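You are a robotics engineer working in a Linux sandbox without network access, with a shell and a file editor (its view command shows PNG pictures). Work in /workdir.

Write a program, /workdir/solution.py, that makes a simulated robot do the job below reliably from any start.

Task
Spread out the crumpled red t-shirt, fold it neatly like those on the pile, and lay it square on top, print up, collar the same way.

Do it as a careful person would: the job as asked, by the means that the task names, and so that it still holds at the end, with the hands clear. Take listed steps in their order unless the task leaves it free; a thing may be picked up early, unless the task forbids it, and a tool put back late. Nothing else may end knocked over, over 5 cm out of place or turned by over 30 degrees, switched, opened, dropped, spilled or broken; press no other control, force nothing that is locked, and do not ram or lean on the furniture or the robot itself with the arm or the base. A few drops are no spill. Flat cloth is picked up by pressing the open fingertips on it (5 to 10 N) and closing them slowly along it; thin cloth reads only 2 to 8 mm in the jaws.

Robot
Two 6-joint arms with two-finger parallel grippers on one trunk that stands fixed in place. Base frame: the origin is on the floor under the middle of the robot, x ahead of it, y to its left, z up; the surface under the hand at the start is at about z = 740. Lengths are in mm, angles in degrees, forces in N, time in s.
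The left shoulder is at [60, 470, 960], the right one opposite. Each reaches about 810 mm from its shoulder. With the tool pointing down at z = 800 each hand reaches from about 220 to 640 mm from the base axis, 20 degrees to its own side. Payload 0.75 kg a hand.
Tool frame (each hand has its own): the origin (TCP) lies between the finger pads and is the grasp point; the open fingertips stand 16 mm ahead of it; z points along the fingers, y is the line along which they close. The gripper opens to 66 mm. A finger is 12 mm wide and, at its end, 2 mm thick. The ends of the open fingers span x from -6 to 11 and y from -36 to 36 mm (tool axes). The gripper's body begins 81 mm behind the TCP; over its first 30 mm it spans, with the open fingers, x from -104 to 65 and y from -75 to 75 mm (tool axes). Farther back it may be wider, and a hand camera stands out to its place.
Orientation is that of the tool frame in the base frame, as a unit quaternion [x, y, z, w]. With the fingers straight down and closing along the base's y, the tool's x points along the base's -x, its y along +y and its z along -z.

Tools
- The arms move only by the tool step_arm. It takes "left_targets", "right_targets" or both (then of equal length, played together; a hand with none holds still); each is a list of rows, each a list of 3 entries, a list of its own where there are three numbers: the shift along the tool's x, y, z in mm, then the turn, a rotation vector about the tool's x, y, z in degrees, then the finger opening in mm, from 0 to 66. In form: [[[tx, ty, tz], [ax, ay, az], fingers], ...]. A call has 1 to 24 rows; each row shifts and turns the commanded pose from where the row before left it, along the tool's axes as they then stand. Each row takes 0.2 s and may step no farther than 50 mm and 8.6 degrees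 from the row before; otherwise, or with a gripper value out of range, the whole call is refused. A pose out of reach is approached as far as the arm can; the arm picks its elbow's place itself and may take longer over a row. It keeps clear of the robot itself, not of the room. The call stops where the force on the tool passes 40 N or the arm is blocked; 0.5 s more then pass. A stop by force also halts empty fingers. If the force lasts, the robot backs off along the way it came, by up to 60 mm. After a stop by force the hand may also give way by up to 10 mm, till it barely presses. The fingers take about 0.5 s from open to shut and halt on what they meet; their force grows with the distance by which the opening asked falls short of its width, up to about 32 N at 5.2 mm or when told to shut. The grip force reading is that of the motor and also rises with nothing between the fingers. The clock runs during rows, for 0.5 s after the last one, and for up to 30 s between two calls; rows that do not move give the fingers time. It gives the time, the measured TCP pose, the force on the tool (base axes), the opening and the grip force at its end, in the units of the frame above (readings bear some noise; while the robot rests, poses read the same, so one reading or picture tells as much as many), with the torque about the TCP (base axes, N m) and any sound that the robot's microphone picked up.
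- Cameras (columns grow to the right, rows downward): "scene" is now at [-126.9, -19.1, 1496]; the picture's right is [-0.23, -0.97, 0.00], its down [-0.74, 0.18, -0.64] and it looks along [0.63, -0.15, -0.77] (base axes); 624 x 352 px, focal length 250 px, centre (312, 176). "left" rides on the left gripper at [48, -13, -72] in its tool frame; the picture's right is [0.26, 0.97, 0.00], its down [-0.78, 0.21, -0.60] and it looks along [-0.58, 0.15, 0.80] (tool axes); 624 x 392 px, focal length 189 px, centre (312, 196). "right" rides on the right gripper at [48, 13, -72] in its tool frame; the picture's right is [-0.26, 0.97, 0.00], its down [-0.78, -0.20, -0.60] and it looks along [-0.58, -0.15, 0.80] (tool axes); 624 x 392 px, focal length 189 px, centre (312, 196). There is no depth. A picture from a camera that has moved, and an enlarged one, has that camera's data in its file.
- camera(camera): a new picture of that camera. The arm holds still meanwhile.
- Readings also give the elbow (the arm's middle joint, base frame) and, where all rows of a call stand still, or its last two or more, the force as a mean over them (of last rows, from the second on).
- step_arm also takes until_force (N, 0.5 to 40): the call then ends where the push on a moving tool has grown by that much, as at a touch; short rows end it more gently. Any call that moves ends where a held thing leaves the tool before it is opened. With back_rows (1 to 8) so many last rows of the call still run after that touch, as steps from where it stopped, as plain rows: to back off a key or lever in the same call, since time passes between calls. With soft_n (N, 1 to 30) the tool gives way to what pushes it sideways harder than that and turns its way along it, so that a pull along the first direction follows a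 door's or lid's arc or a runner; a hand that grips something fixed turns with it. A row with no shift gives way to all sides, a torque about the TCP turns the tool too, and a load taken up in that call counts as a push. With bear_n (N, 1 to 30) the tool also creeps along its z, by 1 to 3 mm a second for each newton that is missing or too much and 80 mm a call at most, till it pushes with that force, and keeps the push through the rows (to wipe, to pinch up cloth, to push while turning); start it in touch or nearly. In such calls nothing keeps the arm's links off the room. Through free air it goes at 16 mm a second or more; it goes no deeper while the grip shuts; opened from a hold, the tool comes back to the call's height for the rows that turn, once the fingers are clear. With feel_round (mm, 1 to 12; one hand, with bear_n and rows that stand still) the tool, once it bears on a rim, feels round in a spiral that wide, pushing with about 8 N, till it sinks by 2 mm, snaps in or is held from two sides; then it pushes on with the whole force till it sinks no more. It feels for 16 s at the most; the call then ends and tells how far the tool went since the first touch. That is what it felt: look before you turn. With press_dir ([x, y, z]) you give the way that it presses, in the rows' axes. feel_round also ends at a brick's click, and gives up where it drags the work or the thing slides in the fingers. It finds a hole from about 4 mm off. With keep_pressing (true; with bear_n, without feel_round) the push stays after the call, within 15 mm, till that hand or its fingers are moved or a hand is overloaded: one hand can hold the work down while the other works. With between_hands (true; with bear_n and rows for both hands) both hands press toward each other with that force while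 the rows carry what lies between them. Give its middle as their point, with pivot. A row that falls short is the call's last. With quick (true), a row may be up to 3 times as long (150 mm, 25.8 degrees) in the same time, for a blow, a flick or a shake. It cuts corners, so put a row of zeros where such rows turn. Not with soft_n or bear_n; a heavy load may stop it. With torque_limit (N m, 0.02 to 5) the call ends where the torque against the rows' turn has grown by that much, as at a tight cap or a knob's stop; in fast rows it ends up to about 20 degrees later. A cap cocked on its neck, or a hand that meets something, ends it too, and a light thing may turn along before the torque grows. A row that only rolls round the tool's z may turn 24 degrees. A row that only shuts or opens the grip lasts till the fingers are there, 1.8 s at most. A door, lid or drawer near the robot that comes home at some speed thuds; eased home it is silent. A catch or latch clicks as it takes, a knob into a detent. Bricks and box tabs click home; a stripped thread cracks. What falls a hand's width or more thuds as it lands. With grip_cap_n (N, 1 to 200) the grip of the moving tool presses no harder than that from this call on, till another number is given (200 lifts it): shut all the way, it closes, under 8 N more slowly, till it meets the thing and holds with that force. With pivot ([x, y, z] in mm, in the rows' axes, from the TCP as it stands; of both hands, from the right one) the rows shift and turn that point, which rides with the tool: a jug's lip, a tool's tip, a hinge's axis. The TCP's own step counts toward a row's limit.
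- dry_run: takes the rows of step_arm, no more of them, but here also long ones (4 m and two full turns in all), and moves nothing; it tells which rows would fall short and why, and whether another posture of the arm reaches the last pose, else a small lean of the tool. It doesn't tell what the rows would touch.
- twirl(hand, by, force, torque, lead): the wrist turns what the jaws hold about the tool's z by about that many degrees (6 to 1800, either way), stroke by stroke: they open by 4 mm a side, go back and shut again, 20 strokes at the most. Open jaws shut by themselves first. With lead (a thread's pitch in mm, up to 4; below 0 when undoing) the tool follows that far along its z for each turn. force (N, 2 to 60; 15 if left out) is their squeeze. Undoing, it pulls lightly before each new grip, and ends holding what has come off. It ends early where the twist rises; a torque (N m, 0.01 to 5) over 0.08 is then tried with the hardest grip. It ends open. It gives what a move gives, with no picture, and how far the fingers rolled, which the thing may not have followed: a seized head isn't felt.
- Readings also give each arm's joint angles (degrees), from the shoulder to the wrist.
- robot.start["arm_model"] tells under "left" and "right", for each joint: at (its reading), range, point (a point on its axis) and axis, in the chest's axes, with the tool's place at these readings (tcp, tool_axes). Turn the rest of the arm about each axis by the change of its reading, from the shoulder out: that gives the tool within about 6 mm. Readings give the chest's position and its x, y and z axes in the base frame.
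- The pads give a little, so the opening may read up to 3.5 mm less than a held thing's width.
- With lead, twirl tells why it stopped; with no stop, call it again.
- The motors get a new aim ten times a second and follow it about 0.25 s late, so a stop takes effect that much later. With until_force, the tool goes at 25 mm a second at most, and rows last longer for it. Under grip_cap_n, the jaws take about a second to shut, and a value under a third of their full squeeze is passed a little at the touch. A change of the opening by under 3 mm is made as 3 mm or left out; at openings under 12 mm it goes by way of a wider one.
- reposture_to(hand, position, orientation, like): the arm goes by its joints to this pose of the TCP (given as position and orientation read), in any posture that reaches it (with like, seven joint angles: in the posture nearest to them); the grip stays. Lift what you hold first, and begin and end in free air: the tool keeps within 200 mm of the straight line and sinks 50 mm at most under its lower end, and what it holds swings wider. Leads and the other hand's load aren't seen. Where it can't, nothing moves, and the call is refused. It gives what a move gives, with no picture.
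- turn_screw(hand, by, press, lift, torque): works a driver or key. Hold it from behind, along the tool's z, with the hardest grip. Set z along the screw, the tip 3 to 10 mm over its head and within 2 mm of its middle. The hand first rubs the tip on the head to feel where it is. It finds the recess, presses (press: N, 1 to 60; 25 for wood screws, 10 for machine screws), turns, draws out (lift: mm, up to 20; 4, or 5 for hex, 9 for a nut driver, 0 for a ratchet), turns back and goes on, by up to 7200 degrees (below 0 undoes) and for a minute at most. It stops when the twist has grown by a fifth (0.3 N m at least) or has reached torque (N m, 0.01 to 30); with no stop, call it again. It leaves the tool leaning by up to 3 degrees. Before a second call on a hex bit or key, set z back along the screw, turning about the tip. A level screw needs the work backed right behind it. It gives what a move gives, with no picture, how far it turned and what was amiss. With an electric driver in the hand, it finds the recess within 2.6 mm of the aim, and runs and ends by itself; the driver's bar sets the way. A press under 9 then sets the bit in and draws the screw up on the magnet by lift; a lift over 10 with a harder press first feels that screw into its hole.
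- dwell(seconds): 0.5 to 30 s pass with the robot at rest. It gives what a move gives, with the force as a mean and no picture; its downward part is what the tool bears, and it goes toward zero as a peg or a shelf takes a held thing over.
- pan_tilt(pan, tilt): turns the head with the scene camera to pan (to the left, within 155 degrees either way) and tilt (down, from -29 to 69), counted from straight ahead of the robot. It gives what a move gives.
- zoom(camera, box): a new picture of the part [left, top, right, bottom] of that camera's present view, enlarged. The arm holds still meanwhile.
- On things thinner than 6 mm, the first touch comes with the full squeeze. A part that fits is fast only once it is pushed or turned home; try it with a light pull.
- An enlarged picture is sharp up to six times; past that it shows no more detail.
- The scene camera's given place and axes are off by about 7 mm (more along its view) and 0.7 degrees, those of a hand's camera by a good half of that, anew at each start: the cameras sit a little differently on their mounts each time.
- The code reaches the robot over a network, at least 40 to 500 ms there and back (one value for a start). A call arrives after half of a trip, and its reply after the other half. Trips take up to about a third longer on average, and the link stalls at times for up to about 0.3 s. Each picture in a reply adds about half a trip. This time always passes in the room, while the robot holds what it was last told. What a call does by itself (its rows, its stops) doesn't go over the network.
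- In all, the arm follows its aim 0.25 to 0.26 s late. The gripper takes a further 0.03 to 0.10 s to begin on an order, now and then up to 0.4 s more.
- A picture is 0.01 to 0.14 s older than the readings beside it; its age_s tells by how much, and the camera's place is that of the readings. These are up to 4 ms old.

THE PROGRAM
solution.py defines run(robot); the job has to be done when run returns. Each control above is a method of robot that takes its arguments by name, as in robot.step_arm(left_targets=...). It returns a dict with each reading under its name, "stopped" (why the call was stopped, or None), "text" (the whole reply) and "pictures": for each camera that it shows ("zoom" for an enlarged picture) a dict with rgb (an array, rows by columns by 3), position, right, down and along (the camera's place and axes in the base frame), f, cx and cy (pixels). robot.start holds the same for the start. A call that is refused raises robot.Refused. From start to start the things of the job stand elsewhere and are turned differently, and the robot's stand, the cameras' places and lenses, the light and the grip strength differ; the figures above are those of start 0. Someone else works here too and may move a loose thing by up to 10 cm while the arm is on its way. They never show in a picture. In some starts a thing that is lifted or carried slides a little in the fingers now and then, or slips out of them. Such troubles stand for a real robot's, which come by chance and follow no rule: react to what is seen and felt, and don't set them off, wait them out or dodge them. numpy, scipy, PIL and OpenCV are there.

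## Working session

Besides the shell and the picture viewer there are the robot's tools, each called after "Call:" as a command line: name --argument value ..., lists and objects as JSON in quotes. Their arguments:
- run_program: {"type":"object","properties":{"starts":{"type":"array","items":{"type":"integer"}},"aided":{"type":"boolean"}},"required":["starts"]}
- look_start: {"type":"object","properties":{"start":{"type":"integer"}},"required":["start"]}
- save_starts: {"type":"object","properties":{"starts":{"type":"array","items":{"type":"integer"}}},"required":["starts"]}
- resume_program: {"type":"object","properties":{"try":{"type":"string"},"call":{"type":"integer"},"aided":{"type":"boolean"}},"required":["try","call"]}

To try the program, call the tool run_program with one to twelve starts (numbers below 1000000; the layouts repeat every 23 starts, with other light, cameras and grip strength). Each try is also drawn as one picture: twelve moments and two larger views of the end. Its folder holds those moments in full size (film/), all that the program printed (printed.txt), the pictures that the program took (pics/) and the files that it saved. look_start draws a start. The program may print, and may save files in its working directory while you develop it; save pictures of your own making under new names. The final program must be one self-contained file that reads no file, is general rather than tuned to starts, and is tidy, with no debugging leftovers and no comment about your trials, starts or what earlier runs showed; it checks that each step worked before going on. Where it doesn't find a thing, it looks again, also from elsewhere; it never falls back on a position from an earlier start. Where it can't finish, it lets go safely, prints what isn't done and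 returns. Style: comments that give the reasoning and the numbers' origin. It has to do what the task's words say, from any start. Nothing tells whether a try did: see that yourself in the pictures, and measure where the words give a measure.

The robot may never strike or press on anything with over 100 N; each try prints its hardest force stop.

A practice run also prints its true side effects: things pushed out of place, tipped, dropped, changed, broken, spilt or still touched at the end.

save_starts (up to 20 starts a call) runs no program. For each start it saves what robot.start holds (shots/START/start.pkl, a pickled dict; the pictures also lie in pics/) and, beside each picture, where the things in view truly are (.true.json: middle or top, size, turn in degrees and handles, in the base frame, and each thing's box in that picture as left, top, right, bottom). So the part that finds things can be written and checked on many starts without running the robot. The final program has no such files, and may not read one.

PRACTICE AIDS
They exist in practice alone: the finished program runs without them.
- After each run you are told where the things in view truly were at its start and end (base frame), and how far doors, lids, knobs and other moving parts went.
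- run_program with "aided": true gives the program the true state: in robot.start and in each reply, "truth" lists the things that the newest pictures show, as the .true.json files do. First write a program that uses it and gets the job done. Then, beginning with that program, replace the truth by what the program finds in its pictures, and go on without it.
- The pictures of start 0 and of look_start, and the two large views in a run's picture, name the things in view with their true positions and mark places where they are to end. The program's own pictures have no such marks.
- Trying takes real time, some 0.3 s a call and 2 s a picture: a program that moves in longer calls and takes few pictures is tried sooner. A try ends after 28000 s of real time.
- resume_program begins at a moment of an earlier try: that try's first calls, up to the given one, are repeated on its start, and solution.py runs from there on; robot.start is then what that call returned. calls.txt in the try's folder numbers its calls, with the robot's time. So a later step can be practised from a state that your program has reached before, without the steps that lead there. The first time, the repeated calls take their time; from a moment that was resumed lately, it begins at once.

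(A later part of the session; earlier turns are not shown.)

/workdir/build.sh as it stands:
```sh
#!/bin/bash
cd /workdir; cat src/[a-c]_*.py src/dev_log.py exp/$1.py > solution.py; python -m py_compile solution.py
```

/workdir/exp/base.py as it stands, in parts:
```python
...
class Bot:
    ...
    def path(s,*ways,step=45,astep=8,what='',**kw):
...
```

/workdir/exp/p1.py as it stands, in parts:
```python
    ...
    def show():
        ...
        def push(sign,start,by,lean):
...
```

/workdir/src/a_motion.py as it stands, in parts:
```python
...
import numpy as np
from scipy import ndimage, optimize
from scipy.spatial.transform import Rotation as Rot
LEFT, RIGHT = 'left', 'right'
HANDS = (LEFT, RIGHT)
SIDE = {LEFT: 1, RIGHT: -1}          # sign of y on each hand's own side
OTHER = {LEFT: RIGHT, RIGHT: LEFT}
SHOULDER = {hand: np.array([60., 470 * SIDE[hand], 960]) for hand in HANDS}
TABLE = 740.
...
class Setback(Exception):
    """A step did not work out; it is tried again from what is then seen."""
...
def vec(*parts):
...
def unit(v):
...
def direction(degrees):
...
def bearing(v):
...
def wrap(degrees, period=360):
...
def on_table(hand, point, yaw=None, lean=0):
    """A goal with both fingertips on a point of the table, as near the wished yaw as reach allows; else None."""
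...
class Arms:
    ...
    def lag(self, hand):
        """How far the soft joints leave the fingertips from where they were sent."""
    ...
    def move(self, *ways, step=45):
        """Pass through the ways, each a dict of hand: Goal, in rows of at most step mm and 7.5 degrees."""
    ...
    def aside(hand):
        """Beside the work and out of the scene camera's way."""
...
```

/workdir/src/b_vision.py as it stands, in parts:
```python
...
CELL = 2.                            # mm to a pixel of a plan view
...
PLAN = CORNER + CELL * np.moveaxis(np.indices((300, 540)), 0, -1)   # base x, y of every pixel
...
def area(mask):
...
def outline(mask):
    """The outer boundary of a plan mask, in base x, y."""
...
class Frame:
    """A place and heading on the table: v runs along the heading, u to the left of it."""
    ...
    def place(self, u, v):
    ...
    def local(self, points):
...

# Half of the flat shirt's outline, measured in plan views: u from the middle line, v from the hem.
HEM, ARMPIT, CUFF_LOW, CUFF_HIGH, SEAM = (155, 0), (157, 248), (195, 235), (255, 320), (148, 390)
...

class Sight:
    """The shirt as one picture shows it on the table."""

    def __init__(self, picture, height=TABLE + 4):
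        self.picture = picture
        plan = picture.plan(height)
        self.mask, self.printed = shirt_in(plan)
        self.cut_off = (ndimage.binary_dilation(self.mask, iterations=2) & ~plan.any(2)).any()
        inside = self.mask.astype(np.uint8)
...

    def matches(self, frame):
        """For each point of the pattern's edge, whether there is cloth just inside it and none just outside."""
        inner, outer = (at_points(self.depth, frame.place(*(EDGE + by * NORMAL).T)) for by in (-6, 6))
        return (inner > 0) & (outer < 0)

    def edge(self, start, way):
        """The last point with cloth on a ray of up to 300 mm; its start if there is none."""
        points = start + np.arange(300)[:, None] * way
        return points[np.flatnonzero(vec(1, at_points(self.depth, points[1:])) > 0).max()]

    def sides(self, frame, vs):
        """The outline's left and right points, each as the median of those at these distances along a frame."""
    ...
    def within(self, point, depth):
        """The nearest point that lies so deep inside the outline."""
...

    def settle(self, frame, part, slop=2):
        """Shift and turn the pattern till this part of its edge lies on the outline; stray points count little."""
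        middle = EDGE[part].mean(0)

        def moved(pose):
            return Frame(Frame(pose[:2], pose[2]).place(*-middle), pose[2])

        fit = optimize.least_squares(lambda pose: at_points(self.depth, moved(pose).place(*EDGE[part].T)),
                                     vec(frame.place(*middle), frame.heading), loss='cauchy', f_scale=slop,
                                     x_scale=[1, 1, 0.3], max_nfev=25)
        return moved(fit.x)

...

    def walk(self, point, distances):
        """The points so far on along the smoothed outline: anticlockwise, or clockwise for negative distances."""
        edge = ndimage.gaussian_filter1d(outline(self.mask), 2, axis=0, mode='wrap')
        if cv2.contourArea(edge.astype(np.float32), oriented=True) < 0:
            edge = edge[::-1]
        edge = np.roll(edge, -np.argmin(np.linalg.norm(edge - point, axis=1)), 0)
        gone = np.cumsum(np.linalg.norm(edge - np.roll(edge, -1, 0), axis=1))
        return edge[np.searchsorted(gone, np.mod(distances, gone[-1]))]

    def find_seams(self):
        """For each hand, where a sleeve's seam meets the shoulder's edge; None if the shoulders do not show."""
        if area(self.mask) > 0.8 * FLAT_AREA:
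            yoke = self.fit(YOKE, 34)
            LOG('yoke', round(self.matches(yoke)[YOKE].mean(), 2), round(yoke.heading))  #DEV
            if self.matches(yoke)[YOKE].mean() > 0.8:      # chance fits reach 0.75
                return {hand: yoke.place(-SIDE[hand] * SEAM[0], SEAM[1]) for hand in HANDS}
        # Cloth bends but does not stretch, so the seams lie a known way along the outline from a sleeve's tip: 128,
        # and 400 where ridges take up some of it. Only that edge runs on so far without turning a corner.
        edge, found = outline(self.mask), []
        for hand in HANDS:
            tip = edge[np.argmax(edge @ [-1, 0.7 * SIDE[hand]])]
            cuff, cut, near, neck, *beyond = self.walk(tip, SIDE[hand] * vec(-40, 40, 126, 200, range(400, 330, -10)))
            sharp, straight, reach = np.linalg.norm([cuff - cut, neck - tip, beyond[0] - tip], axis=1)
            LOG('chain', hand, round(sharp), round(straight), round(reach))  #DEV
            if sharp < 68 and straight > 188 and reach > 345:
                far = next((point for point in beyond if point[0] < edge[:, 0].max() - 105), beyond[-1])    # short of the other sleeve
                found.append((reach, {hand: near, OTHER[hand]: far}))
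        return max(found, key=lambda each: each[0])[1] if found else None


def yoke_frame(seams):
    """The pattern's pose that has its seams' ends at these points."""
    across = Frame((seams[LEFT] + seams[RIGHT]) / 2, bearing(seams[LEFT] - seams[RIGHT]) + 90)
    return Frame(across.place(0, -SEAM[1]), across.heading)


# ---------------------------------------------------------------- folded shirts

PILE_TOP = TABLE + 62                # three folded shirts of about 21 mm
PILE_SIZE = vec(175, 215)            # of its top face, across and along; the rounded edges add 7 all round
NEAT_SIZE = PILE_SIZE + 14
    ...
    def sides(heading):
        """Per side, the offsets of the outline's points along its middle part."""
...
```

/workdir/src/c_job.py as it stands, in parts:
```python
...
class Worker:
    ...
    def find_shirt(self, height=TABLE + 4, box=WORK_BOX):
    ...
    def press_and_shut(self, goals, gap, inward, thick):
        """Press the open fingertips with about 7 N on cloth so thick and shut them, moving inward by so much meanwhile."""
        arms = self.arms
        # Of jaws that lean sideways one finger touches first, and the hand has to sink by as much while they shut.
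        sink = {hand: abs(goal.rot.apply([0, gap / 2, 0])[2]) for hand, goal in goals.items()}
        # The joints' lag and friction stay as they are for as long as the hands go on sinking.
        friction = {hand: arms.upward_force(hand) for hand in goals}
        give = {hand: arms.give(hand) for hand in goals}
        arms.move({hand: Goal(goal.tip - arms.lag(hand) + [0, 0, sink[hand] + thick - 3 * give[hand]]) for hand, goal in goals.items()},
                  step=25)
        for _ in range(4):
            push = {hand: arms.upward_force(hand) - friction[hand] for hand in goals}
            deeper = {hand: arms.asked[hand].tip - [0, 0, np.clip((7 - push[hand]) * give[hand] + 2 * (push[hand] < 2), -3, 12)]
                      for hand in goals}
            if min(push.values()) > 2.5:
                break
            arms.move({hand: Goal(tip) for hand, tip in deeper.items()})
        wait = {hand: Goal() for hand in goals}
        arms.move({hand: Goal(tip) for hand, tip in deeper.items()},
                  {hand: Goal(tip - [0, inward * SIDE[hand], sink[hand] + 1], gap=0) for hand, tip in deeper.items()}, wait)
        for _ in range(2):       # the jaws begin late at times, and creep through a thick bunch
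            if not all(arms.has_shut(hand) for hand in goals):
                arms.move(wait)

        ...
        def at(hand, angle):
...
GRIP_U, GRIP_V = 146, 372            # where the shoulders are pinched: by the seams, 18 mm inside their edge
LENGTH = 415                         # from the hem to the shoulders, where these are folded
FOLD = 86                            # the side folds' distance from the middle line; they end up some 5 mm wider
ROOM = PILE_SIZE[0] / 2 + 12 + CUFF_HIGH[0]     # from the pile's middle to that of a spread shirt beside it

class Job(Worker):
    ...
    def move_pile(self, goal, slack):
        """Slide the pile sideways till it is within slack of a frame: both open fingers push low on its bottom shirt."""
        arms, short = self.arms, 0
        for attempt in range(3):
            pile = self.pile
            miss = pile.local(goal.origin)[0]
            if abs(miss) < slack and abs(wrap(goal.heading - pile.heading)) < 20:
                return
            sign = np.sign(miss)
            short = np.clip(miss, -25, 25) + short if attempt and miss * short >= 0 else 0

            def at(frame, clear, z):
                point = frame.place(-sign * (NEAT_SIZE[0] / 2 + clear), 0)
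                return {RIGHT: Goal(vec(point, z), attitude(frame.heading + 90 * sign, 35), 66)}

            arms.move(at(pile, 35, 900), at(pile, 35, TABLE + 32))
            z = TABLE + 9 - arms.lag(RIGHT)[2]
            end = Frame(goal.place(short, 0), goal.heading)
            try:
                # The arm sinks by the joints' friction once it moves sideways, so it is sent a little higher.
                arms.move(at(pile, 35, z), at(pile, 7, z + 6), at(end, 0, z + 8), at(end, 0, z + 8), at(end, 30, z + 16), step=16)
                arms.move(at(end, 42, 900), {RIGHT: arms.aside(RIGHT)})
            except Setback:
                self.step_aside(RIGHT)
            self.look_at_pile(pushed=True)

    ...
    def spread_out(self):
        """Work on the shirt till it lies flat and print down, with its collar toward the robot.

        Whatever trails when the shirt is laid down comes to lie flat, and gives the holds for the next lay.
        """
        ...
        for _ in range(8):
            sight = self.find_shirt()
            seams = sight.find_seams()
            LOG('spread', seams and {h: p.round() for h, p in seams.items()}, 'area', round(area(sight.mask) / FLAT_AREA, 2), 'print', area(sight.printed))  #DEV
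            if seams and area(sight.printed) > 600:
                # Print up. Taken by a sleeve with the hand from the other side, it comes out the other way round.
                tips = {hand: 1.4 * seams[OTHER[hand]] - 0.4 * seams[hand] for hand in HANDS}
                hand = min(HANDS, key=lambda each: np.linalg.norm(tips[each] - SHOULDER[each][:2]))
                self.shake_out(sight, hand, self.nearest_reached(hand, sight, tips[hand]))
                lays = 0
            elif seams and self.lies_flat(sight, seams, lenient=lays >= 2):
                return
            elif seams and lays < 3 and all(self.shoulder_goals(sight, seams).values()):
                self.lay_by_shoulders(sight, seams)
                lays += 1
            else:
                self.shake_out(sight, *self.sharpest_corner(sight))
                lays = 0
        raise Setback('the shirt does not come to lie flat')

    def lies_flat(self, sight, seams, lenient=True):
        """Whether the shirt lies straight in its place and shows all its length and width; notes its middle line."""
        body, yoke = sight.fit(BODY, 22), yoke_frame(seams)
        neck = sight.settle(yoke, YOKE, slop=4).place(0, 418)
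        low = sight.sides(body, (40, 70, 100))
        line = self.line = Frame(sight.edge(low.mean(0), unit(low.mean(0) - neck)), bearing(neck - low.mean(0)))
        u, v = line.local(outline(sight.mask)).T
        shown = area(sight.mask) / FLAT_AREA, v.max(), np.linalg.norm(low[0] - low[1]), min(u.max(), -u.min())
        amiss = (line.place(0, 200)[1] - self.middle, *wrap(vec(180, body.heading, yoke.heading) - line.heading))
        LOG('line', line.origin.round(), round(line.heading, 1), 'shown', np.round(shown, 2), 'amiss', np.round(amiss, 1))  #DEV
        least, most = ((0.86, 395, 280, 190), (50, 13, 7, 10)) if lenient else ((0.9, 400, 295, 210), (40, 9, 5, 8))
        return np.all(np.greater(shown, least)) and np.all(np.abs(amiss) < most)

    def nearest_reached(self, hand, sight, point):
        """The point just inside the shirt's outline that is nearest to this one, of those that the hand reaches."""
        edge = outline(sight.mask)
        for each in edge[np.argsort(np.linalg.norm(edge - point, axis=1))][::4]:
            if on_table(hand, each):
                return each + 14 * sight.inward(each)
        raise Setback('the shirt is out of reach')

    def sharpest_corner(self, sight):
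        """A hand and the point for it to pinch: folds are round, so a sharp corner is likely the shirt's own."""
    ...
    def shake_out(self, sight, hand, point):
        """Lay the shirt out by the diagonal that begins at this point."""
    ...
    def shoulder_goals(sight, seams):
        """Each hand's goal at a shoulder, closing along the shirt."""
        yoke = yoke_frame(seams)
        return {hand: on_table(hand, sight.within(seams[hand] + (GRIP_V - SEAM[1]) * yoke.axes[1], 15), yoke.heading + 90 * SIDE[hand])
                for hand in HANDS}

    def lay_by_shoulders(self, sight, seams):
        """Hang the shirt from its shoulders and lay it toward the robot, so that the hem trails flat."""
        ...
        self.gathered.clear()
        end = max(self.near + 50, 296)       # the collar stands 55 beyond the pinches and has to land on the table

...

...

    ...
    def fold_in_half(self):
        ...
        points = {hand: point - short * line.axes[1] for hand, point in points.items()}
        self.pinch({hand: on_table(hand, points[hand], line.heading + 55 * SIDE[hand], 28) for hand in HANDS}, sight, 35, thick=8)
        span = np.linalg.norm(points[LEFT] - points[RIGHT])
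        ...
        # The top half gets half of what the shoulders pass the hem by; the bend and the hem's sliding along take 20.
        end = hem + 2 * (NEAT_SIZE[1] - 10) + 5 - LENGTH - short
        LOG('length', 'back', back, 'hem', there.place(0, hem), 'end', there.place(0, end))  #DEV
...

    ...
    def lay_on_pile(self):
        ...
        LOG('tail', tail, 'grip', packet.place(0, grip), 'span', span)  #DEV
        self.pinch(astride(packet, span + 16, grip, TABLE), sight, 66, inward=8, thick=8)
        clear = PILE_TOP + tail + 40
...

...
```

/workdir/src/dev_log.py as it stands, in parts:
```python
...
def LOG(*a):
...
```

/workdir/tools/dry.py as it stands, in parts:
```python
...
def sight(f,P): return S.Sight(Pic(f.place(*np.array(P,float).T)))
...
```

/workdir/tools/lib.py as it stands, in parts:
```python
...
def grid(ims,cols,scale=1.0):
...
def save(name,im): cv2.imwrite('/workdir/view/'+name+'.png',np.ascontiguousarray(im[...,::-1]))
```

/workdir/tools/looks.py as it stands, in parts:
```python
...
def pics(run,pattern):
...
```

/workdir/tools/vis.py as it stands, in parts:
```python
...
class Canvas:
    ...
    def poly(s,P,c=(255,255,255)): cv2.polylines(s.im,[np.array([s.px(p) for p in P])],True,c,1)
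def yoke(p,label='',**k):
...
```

View /workdir/view/a.png

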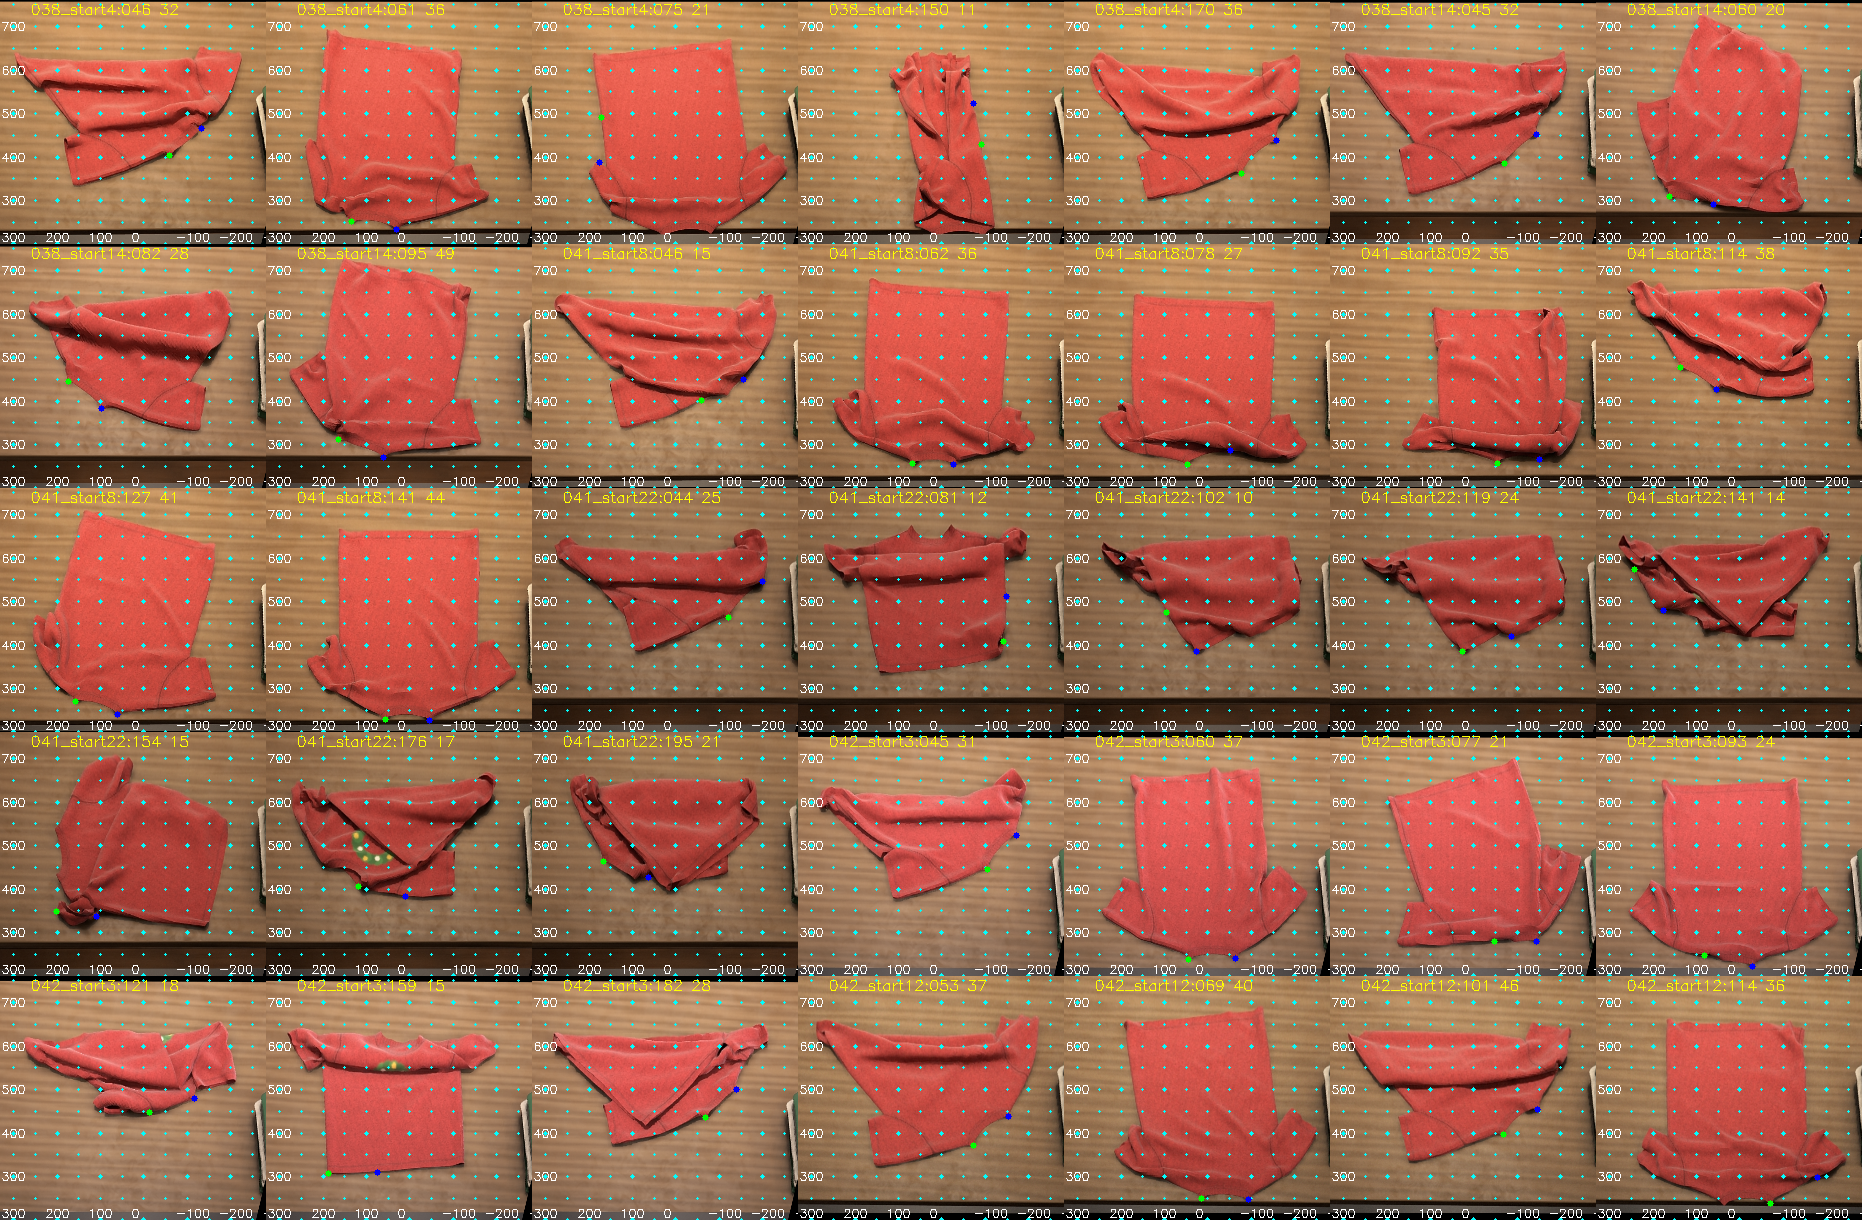

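```bash
cd /workdir && python - <<'EOF'
p='src/b_vision.py'; s=open(p).read()
def rep(a,b):
    global s
    assert a in s, a
    s=s.replace(a,b)
def cut(a,b,new=''):
    global s
    i=s.index(a); j=s.index(b,i); s=s[:i]+new+s[j:]
cut("# Half of the flat shirt's outline","class Sight:",'''# Points of the flat shirt's outline, measured in plan views: u from the middle line, v from the hem.
HEM, SLEEVE_TIP, SEAM = vec(155, 0), vec(255, 320), vec(148, 390)
FLAT_AREA = 145000.


''')
cut("    def matches(self, frame):","    def edge(self, start, way):")
cut("    def settle(self, frame, part","def yoke_frame(seams):",'''    def walk(self, point, distances):
        """The points so far on along the outline: anticlockwise, or clockwise for negative distances."""
        edge = ndimage.gaussian_filter1d(outline(self.mask), 1.2, axis=0, mode='wrap')
        if cv2.contourArea(edge.astype(np.float32), oriented=True) < 0:
            edge = edge[::-1]
        edge = np.roll(edge, -np.argmin(np.linalg.norm(edge - point, axis=1)), 0)
        gone = vec(0, np.cumsum(np.linalg.norm(np.diff(edge, axis=0), axis=1)))
        return np.stack([np.interp(distances, gone, each, period=gone[-1] + CELL) for each in edge.T], -1)

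    def find_body(self):
        """Of a shirt with its hem away from the robot, the frame that runs from there midway between its sides."""
        cloth = PLAN[self.mask]
        line = Frame(cloth.mean(0) + [230, 0], 180)
        for _ in range(2):
            low, high = (self.sides(line, vs).mean(0) for vs in ((60, 80, 100), (160, 180, 200)))
            line = Frame(self.edge(high, unit(low - high + [1e-6, 0])), bearing(high - low))
        return line

    def find_neck(self):
        """The neckband's left and right end on such a shirt: two spikes, 98 to 116 apart, near the middle line's end."""
        body = self.find_body()
        along = np.arange(-200, 201, 2)
        edge = self.walk(self.edge(body.place(0, 250), body.axes[1]), along)

        def turn(reach):
            heading = bearing((np.roll(edge, -reach, 0) - edge).T)
            return wrap(heading - np.roll(heading, reach))

        # A spike turns sharply within 10 mm, and unlike a corner has turned back again within 32.
        spike = np.minimum(turn(5) - 0.6 * np.maximum(turn(16), 0), 40)
        pairs = np.array([(first, first + apart) for apart in range(49, 59) for first in range(16, len(edge) - 16 - apart)])
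        merit = spike[pairs].min(1) + 0.3 * spike[pairs].max(1) - 0.12 * abs(along[pairs].mean(1))
        return edge[pairs[merit.argmax()]]

    def find_seams(self):
        """For each hand, where a sleeve's seam meets the shoulder's edge; None if the shoulders do not show.

        Cloth bends but does not stretch, so a seam lies a known way along the outline: 100 from the neckband's end.
        """
        if area(self.mask) > 0.8 * FLAT_AREA:
            return {hand: self.walk(end, -100 * SIDE[hand]) for hand, end in zip(HANDS, self.find_neck())}
        # From a sleeve's tip that trails they lie 128 and up to 430 on; only that edge runs so far without a corner.
        edge, found = outline(self.mask), []
        for hand in HANDS:
            tip = edge[np.argmax(edge @ [-1, 0.7 * SIDE[hand]])]
            cuff, cut, near, neck, end, *beyond = self.walk(tip, SIDE[hand] * vec(-40, 40, 128, 200, 400, range(430, 330, -5)))
            sharp, straight, reach = np.linalg.norm([cuff - cut, neck - tip, end - tip], axis=1)
            LOG('chain', hand, round(sharp), round(straight), round(reach))  #DEV
            if sharp < 68 and straight > 186 and reach > 342:
                # Ridges take up some of that way, but the other sleeve points straight away from the robot.
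                far = next((point for point in beyond if point[0] < edge[:, 0].max() - 118), beyond[-1])
                found.append((reach, {hand: near, OTHER[hand]: far}))
        return max(found, key=lambda each: each[0])[1] if found else None


''')
cut("def yoke_frame(seams):","# ---------------------------------------------------------------- folded shirts")
open(p,'w').write(s)

p='src/a_motion.py'; s=open(p).read()
rep("from scipy import ndimage, optimize","from scipy import ndimage")
open(p,'w').write(s)

p='src/c_job.py'; s=open(p).read()
s=s.replace('CUFF_HIGH','SLEEVE_TIP').replace("unit(vec(SLEEVE_TIP) - SEAM)","unit(SLEEVE_TIP - SEAM)")
cut("            sight = self.find_shirt()\n            seams = sight.find_seams()\n            LOG('spread'","    def nearest_reached",'''            sight = self.find_shirt()
            seams = sight.find_seams()
            LOG('spread', seams and {h: p.round() for h, p in seams.items()}, 'area', round(area(sight.mask) / FLAT_AREA, 2), 'print', area(sight.printed))  #DEV
            if seams and area(sight.printed) > 600:
                # Print up. Taken by a sleeve with the hand from the other side, it comes out the other way round.
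                tips = {hand: 1.4 * seams[OTHER[hand]] - 0.4 * seams[hand] for hand in HANDS}
                hand = min(HANDS, key=lambda each: np.linalg.norm(tips[each] - SHOULDER[each][:2]))
                self.shake_out(sight, hand, self.nearest_reached(hand, sight, tips[hand]))
                lays = 0
            elif self.lies_flat(sight, lenient=lays >= 2):
                return
            elif seams and lays < 3 and all(self.shoulder_goals(sight, seams).values()):
                self.lay_by_shoulders(sight, seams)
                lays += 1
            else:
                self.shake_out(sight, *self.sharpest_corner(sight))
                lays = 0
        raise Setback('the shirt does not come to lie flat')

    def lies_flat(self, sight, lenient=True):
        """Whether the shirt lies straight in its place and shows all its length and width; notes its middle line."""
        if area(sight.mask) < 0.86 * FLAT_AREA or area(sight.printed) > 600:
            return False
        body, neck = sight.find_body(), sight.find_neck()
        low, high = sight.sides(body, (40, 70, 100)), sight.sides(body, (160, 180, 200))
        up = unit(neck.mean(0) - low.mean(0))
        line = self.line = Frame(sight.edge(low.mean(0), -up), bearing(up))
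        u, v = line.local(outline(sight.mask)).T
        # Length, width at the hem and at the chest, and the shorter sleeve.
        shown = v.max(), np.linalg.norm(low[0] - low[1]), np.linalg.norm(high[0] - high[1]), min(u.max(), -u.min())
        # Out of its place, turned, bent at the chest, and twisted at the neck.
        amiss = (line.place(0, 200)[1] - self.middle, wrap(line.heading - 180), line.local(high.mean(0))[0],
                 wrap(bearing(neck[0] - neck[1]) + 90 - line.heading))
        LOG('line', line.origin.round(), round(line.heading, 1), 'shown', np.round(shown), 'amiss', np.round(amiss, 1))  #DEV
        least, most = ((395, 280, 280, 190), (50, 13, 18, 15)) if lenient else ((400, 290, 290, 205), (40, 9, 12, 12))
        return np.all(np.greater(shown, least)) and np.all(np.abs(amiss) < most)

''')
rep('''        yoke = yoke_frame(seams)
        return {hand: on_table(hand, sight.within(seams[hand] + (GRIP_V - SEAM[1]) * yoke.axes[1], 15), yoke.heading + 90 * SIDE[hand])
                for hand in HANDS}
''','''        up = bearing(seams[LEFT] - seams[RIGHT]) + 90
        return {hand: on_table(hand, sight.within(seams[hand] + (GRIP_V - SEAM[1]) * direction(up), 15), up + 90 * SIDE[hand])
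                for hand in HANDS}
''')
rep('''        seams = sight.find_seams()
        if not (seams and self.lies_flat(sight, seams)):
''','''        if not self.lies_flat(sight):
''')
rep("end = max(self.near + 50, 296) ","end = max(self.near + 50, 304) ")
# pile push
rep('''            arms.move(at(pile, 35, 900), at(pile, 35, TABLE + 32))
            z = TABLE + 9 - arms.lag(RIGHT)[2]
''','''            # The table may end 50 mm beside the pile, and the tips truly stand up to 10 lower than they are read.
            arms.move(at(pile, 26, 900), at(pile, 26, TABLE + 36))
            z = TABLE + 16 - arms.lag(RIGHT)[2]
''')
rep("arms.move(at(pile, 35, z), at(pile, 7, z + 6), at(end, 0, z + 8), at(end, 0, z + 8), at(end, 30, z + 16), step=16)",
    "arms.move(at(pile, 22, z), at(pile, 7, z + 3), at(end, 0, z + 4), at(end, 0, z + 4), at(end, 26, z + 12), step=16)")
rep("arms.move(at(end, 42, 900), {RIGHT: arms.aside(RIGHT)})","arms.move(at(end, 38, 900), {RIGHT: arms.aside(RIGHT)})")
rep("sight, 35, thick=8)","sight, 35, thick=14)")
rep("sight, 66, inward=8, thick=8)","sight, 66, inward=8, thick=16)")
rep("2 * (push[hand] < 2), -3, 12)","2 * (push[hand] < 2), -8, 12)")
rep("for _ in range(4):\n            push","for _ in range(6):\n            push")
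rep("end = hem + 2 * (NEAT_SIZE[1] - 10) + 5 - LENGTH - short","end = hem + 2 * (NEAT_SIZE[1] - 12) + 5 - LENGTH - short")
open(p,'w').write(s)
EOF
python - <<'EOF'
import cv2,numpy as np
H=np.array([(0, 0), (155,0),(157,248),(195,235),(255,320),(148,390), (62, 424), (53, 432), (28, 421), (0, 418)], float)
print(cv2.contourArea(np.vstack([H,H[-2:0:-1]*[-1,1]]).astype(np.float32)))
EOF
cat > tools/seams.py <<'EOF'
import sys; sys.path.insert(0,'/workdir/tools'); from looks import *
S.LOG=lambda *a: print('  ',*a,end='')
A=[]
for a in sys.argv[1:]:
    A+=[a] if ':' in a else [a+':'+n for n,l in pics(a,'^spread')]
ims=[]; j=S.Job.__new__(S.Job); j.middle=0
for a in A:
    p=pic(a); g=S.Sight(p); ar=S.area(g.mask)/S.FLAT_AREA
    if ar<0.42: continue
    print(a,'area %.2f'%ar,end=''); m=g.find_seams(); ok=j.lies_flat(g,False); print('',ok)
    c=Canvas(p,label=a+' OK'*int(ok),k=2.3,x1=760,y0=-280,y1=330)
    if m:
        for h,col in zip(S.HANDS,((0,255,0),(0,0,255))): c.dot(m[h],col,4)
    if ar>.8:
        for e in g.find_neck(): c.dot(e,(255,255,0),2)
    if ar>.86: c.poly(j.line.place(0,np.array([0,420])))
    ims.append(c.im)
save('a',grid(ims,7))
EOF
python tools/seams.py 038_start4 038_start14 041_start8 041_start22 042_start3 042_start12
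```

```text
146345.0
038_start4:046 area 0.65   chain left 60 198 383   chain right 76 198 237 False
038_start4:061 area 0.95   line [662.  36.] 173.8 shown [427. 315. 318. 177.] amiss [57.9 -6.2  4.1 -4. ] False
038_start4:075 area 0.99   line [651.  33.] -172.7 shown [438. 321. 320. 202.] amiss [ 7.5  7.3  2.2 -6.5] False
038_start4:150 area 0.47   chain left 70 178 252   chain right 64 173 302 False
038_start4:170 area 0.68   chain left 62 198 368   chain right 71 197 252 False
038_start14:045 area 0.68   chain left 61 198 373   chain right 75 198 238 False
038_start14:060 area 0.85 False
038_start14:082 area 0.67   chain left 72 197 242   chain right 61 198 364 False
038_start14:095 area 0.96   line [698.   3.] 164.9 shown [429. 311. 317. 204.] amiss [ 55.4 -15.1  15.7  -6.8] False
041_start8:046 area 0.65   chain left 61 197 378   chain right 74 197 241 False
041_start8:062 area 0.95   line [661.   8.] 178.3 shown [407. 325. 324. 232.] amiss [14.  -1.7 -3.6  0.4] True
041_start8:078 area 0.89   line [633.  11.] -178.1 shown [377. 327. 325. 226.] amiss [ 4.7  1.9 -8.5 15.7] False
041_start8:092 area 0.74   chain left 42 196 364   chain right 67 170 364 False
041_start8:114 area 0.58   chain left 74 193 302   chain right 64 196 360 False
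041_start8:127 area 1.00   line [668. -22.] 162.3 shown [434. 325. 325. 199.] amiss [ 39.  -17.7   3.1   0.4] False
041_start8:141 area 1.01   line [663.   2.] 179.5 shown [436. 323. 321. 231.] amiss [ 4.  -0.5  0.  -0.8] True
041_start22:044 area 0.50   chain left 60 198 367   chain right 74 199 304 False
041_start22:081 area 0.73   chain left 64 198 328   chain right 68 198 311 False
041_start22:102 area 0.54   chain left 68 191 313   chain right 77 192 313 False
041_start22:119 area 0.54   chain left 68 192 311   chain right 78 192 315 False
041_start22:141 area 0.53   chain left 70 188 322   chain right 62 197 365 False
041_start22:154 area 0.81 False
041_start22:176 area 0.60   chain left 75 189 293   chain right 63 197 364 False
041_start22:195 area 0.57   chain left 74 183 322   chain right 65 181 337 False
042_start3:045 area 0.54   chain left 61 197 362   chain right 73 199 310 False
042_start3:060 area 0.96   line [664.  29.] -174.7 shown [431. 296. 302. 233.] amiss [10.7  5.3 -1.4 -4.2] True
042_start3:077 area 0.91   line [652.  55.] -158.0 shown [422. 313. 311. 213.] amiss [-19.9  22.   -9.2 -22.2] False
042_start3:093 area 0.97   line [642.  17.] 178.6 shown [419. 319. 319. 232.] amiss [ 22.2  -1.4   6.9 -11.1] True
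042_start3:121 area 0.46   chain left 57 190 334   chain right 61 190 315 False
042_start3:159 area 0.75   chain left 59 199 328   chain right 61 199 323 False
042_start3:182 area 0.54   chain left 58 198 370   chain right 76 197 276 False
042_start12:053 area 0.74   chain left 60 199 369   chain right 72 199 246 False
042_start12:069 area 0.98   line [667.  35.] -169.8 shown [437. 321. 320. 231.] amiss [  0.2  10.2  -4.3 -12.3] False
042_start12:101 area 0.68   chain left 62 198 370   chain right 72 197 245 False
042_start12:114 area 0.97   line [655.  17.] -175.5 shown [424. 319. 322. 236.] amiss [ 1.   4.5 -5.5 -2.9] True
```

View /workdir/view/a.png

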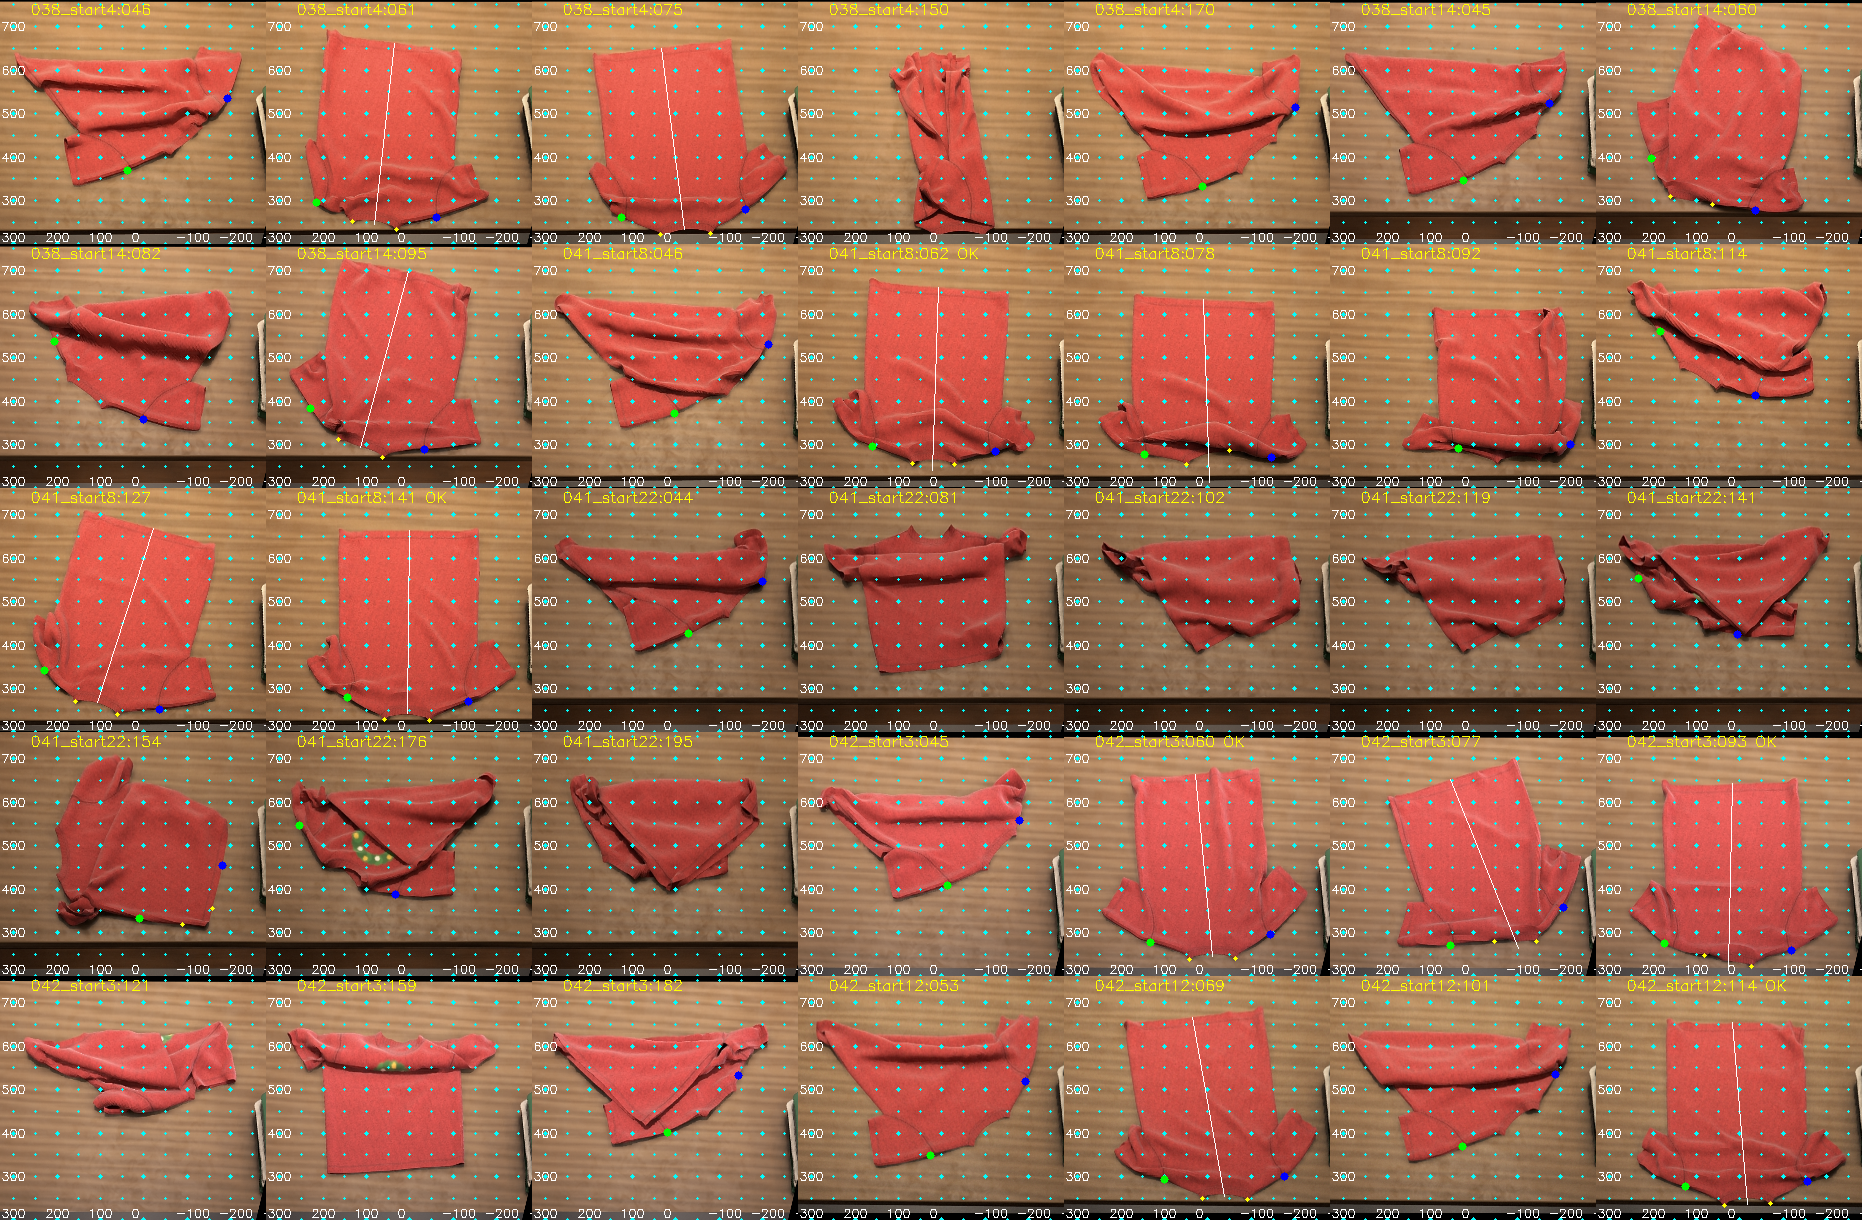

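```bash
cd /workdir && sed -i 's/FLAT_AREA = 145000\./FLAT_AREA = 146000./' src/b_vision.py && ./build.sh full && python tools/kin.py 2>&1 | tail -4
```

```text
  File "/workdir/tools/kin.py", line 15, in <module>
    g=j.find_shirt(); m=g.find_seams(); print(m,j.lies_flat(g,m,False))
                                                ~~~~~~~~~~~^^^^^^^^^^^
TypeError: Job.lies_flat() takes from 2 to 3 positional arguments but 4 were given
```

Call:
run_program --starts '[7,16]' --aided true

```text
start 7: the program ran to its end; ended at 234 s after 128 calls; force stops 0; side effects: none; picture: runs/043_start7/film.png
truly, at the start (base frame, mm): small red t-shirt middle [475.0, 78.0, 753.0], its own corners (two of the hem, then the upper outer ends) [[500.0, 216.0, 757.0], [401.0, 60.0, 741.0], [646.0, 132.0, 744.0], [509.0, 43.0, 756.0]], the middle of its top edge [507.0, 54.0, 750.0], 34% lying open; folded green t-shirt middle [470.0, -331.0, 792.0], turned -90.0 degrees; folded cream t-shirt middle [478.0, -325.0, 771.0], turned -89.0 degrees; folded green t-shirt middle [470.0, -333.0, 750.0], turned -91.0 degrees
truly, at the end (base frame, mm): small red t-shirt middle [456.0, -331.0, 805.0], its own corners (two of the hem, then the upper outer ends) [[529.0, -284.0, 811.0], [506.0, -379.0, 811.0], [486.0, -330.0, 807.0], [495.0, -370.0, 814.0]], the middle of its top edge [574.0, -290.0, 808.0], 27% lying open; folded green t-shirt middle [478.0, -374.0, 792.0], turned -90.0 degrees; folded cream t-shirt middle [481.0, -371.0, 771.0], turned -91.0 degrees; folded green t-shirt middle [475.0, -370.0, 750.0], turned -93.0 degrees
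Not done: the shirt does not lie square on the pile.

start 16: the program ran to its end; ended at 255 s after 163 calls; force stops 0; side effects: none; picture: runs/043_start16/film.png
truly, at the start (base frame, mm): small red t-shirt middle [308.0, 46.0, 753.0], its own corners (two of the hem, then the upper outer ends) [[389.0, 161.0, 757.0], [233.0, 62.0, 741.0], [486.0, 23.0, 743.0], [324.0, 0.0, 755.0]], the middle of its top edge [326.0, 11.0, 750.0], 35% lying open; folded green t-shirt middle [320.0, -331.0, 792.0], turned -90.0 degrees; folded cream t-shirt middle [328.0, -325.0, 771.0], turned -89.0 degrees; folded green t-shirt middle [320.0, -333.0, 750.0], turned -91.0 degrees; low laundry basket middle [590.0, 520.0, 777.0], turned -87.0 degrees
truly, at the end (base frame, mm): small red t-shirt middle [302.0, -330.0, 817.0], its own corners (two of the hem, then the upper outer ends) [[353.0, -311.0, 814.0], [370.0, -356.0, 811.0], [322.0, -322.0, 809.0], [353.0, -360.0, 817.0]], the middle of its top edge [371.0, -336.0, 804.0], 26% lying open; folded green t-shirt middle [322.0, -335.0, 792.0], turned -88.0 degrees; folded cream t-shirt middle [330.0, -329.0, 771.0], turned -87.0 degrees; folded green t-shirt middle [326.0, -330.0, 750.0], turned -87.0 degrees; low laundry basket middle [590.0, 520.0, 777.0], turned -87.0 degrees
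Not done: the shirt does not lie square on the pile.
```

```bash
cd /workdir; for r in 043_start7 043_start16; do grep -v "truth\|^[0-9]* t=\|chain" runs/$r/log.txt | cut -c1-200; echo; done; python tools/looks.py 043_start7 6 '^spread|^strip|^packet|^length'; cp view/a.png view/b.png;  python tools/looks.py 043_start16 6 '^spread|^strip|^packet|^length'
```

```text
calibrated 4 [-0.72 -0.5  -0.59] {'left': array([ 1., -0.,  0.]), 'right': array([-0.,  0.,  0.])}
pile at [ 460. -341.] 2
pile [ 460.30955191 -340.50499277] 1.9688007831573486 near 274.0
pile at [ 460. -341.] 2
pile at [ 460. -363.] 0
spread None area 0.37 print 0.0
span 425.2493436581013 sag 60.45539175800195 slack 22.91897336386863
span 445.8764196855831 sag 58.12092384998732 slack 20.20315728774118
spread {'left': array([340.,  33.]), 'right': array([ 511., -188.])} area 0.74 print 0.0
spread {'left': array([293., 114.]), 'right': array([ 314., -162.])} area 1.06 print 0.0
line [700.   8.] -175.3 shown [448. 325. 319. 244.] amiss [-8.5  4.7 -2.1 -0.7]
line [700.   8.] -175.2 shown [447. 325. 319. 243.] amiss [-8.9  4.8 -2.5 -0.1]
fold at -80.49999999999999 212.36902988445885 more -3.0000000000000284
fold at -79.57528710000749 96.50000000000004 more 8.150574200015058
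   widths [(20, -125, 125), (75, -122, 112), (130, -88, 97), (185, -87, 83), (240, -88, 84), (295, -88, 87), (350, -87, 89), (405, -84, 84)]
strip [683.  -0.] -175.2 length 430.0 top 89.0 all 147.0
hem left 146.75748276876362 44.48381140235511
   widths [(20, -85, 124), (75, -90, 112), (130, -89, 99), (185, -87, 82), (240, -88, 84), (295, -89, 87), (350, -87, 88), (405, -86, 84)]
strip [685.  -1.] -175.2 length 432.0 top 89.0 all 125.0
hem right 124.68608827874017 11.345596223845238
   widths [(20, -81, 54), (75, -86, 95), (130, -87, 97), (185, -87, 84), (240, -88, 84), (295, -88, 87), (350, -87, 88), (405, -84, 84)]
strip [683.  -1.] -175.2 length 430.0 top 89.0 all 99.0
hem left 86.36058592418314 83.77207879480348
hem right 96.34050451689826 83.21391068410895
   widths [(20, -81, 54), (75, -86, 95), (130, -87, 97), (185, -87, 84), (240, -88, 84), (295, -87, 87), (350, -87, 88), (405, -84, 84)]
strip [683.  -1.] -175.2 length 430.0 top 89.0 all 99.0
demand the sides are not folded in neatly True
length back 77.77235956444247 hem [572.47669836 -29.74596295] end [585.64247869 -28.62905432]
packet [500. -40.] 5.3 [194. 216.] out 4.236255632917178 print 3756.0
demand the packet is not neat True
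pile at [ 465. -373.] 4
pile at [ 452. -320.] 21
packet [500. -40.] 5.3 [194. 216.] out 4.236255632917164 print 3740.0
demand the packet is not neat True
tail 142.28424913729873 grip [534.29886822 -36.50960565] span 136.3296549291834
pile at [ 453. -318.] 21
at [array([120.,  20.,  22.]), array([-54.,  30.,  14.])] end 28.426373705948095
on pile [39. -8.] 7.5 [223. 210.] out 9.999827276657996
pile at [ 457. -317.] 10
pile at [ 461. -339.] 7

calibrated 4 [-0.39 -0.19 -0.32] {'left': array([ 9., -3.,  0.]), 'right': array([-9.,  4.,  0.])}
pile at [ 313. -330.] 0
pile [ 313. -330.] 0.0 near 226.0
pile at [ 313. -330.] 0
pile at [ 315. -361.] 2
spread None area 0.32 print 0.0
span 402.9667413374693 sag 69.30608832100029 slack 31.78647026743535
span 431.5745645781611 sag 49.36586911688664 slack 15.05797133679613
spread {'left': array([407., -33.]), 'right': array([ 542., -190.])} area 0.57 print 0.0
spread {'left': array([289., 127.]), 'right': array([ 307., -162.])} area 0.9 print 0.0
line [660.  38.] -170.5 shown [410. 312. 309. 204.] amiss [  4.6   9.5   5.6 -12.5]
spread {'left': array([284., 125.]), 'right': array([ 280., -151.])} area 0.91 print 0.0
line [656.  13.] -175.2 shown [418. 315. 316. 227.] amiss [ -4.3   4.8   5.  -20.1]
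spread {'left': array([279., 122.]), 'right': array([ 287., -156.])} area 0.95 print 0.0
line [650.  16.] -175.1 shown [416. 318. 318. 235.] amiss [-1.5  4.9 -0.1 -5.6]
line [650.  16.] -174.8 shown [416. 318. 319. 235.] amiss [-1.9  5.2 -0.8 -5.7]
fold at -80.59676432701046 179.99999999999997 more -2.8064713459790767
fold at -80.69352865402088 108.45161783649473 more 34.29029298103126
   widths [(20, -92, 112), (75, -115, 103), (130, -74, 90), (185, -75, 81), (240, -76, 76), (295, -89, 83), (350, -88, 86), (405, -51, 53)]
strip [641.  11.] -174.8 length 409.0 top 89.0 all 131.0
hem left 130.99027111249336 57.189683243845685
   widths [(20, -64, 112), (75, -69, 103), (130, -74, 90), (185, -77, 81), (240, -78, 74), (295, -89, 83), (350, -87, 86), (405, -51, 53)]
strip [641.  11.] -174.8 length 409.0 top 89.0 all 115.0
hem right 115.01435318825789 3.0814629488912257
   widths [(20, -69, 88), (75, -70, 93), (130, -75, 95), (185, -78, 90), (240, -79, 85), (295, -88, 85), (350, -89, 87), (405, -56, 56)]
strip [645.   9.] -174.8 length 413.0 top 91.0 all 95.0
hem left 70.57683992037433 84.8953168658127
hem right 93.28411504554383 71.56912319855176
   widths [(20, -70, 88), (75, -71, 93), (130, -76, 94), (185, -79, 89), (240, -80, 84), (295, -89, 83), (350, -90, 86), (405, -57, 56)]
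strip [645.   9.] -174.8 length 413.0 top 92.0 all 94.0
demand the sides are not folded in neatly True
length back 39.985006716718885 hem [582.24142075  -4.46092197] end [606.14428426  -2.30381376]
packet [535. -20.] 12.7 [181. 224.] out 5.69682057750957 print 3064.0
demand the packet is not neat True
pile at [ 315. -361.] 2
pile at [ 304. -244.] 6
packet [535. -20.] 12.7 [181. 224.] out 5.737971271388346 print 3056.0
demand the packet is not neat True
tail 133.66396527157164 grip [555.79541909 -15.76181324] span 122.95977527843814
pile at [ 304. -244.] 6
at [array([60., 16., 22.]), array([-62.,  20.,  17.])] end 15.495947907357461
on pile [ 12. -15.] -6.0 [180. 196.] out 6.070239318024235
pile at [ 298. -329.] 1
```

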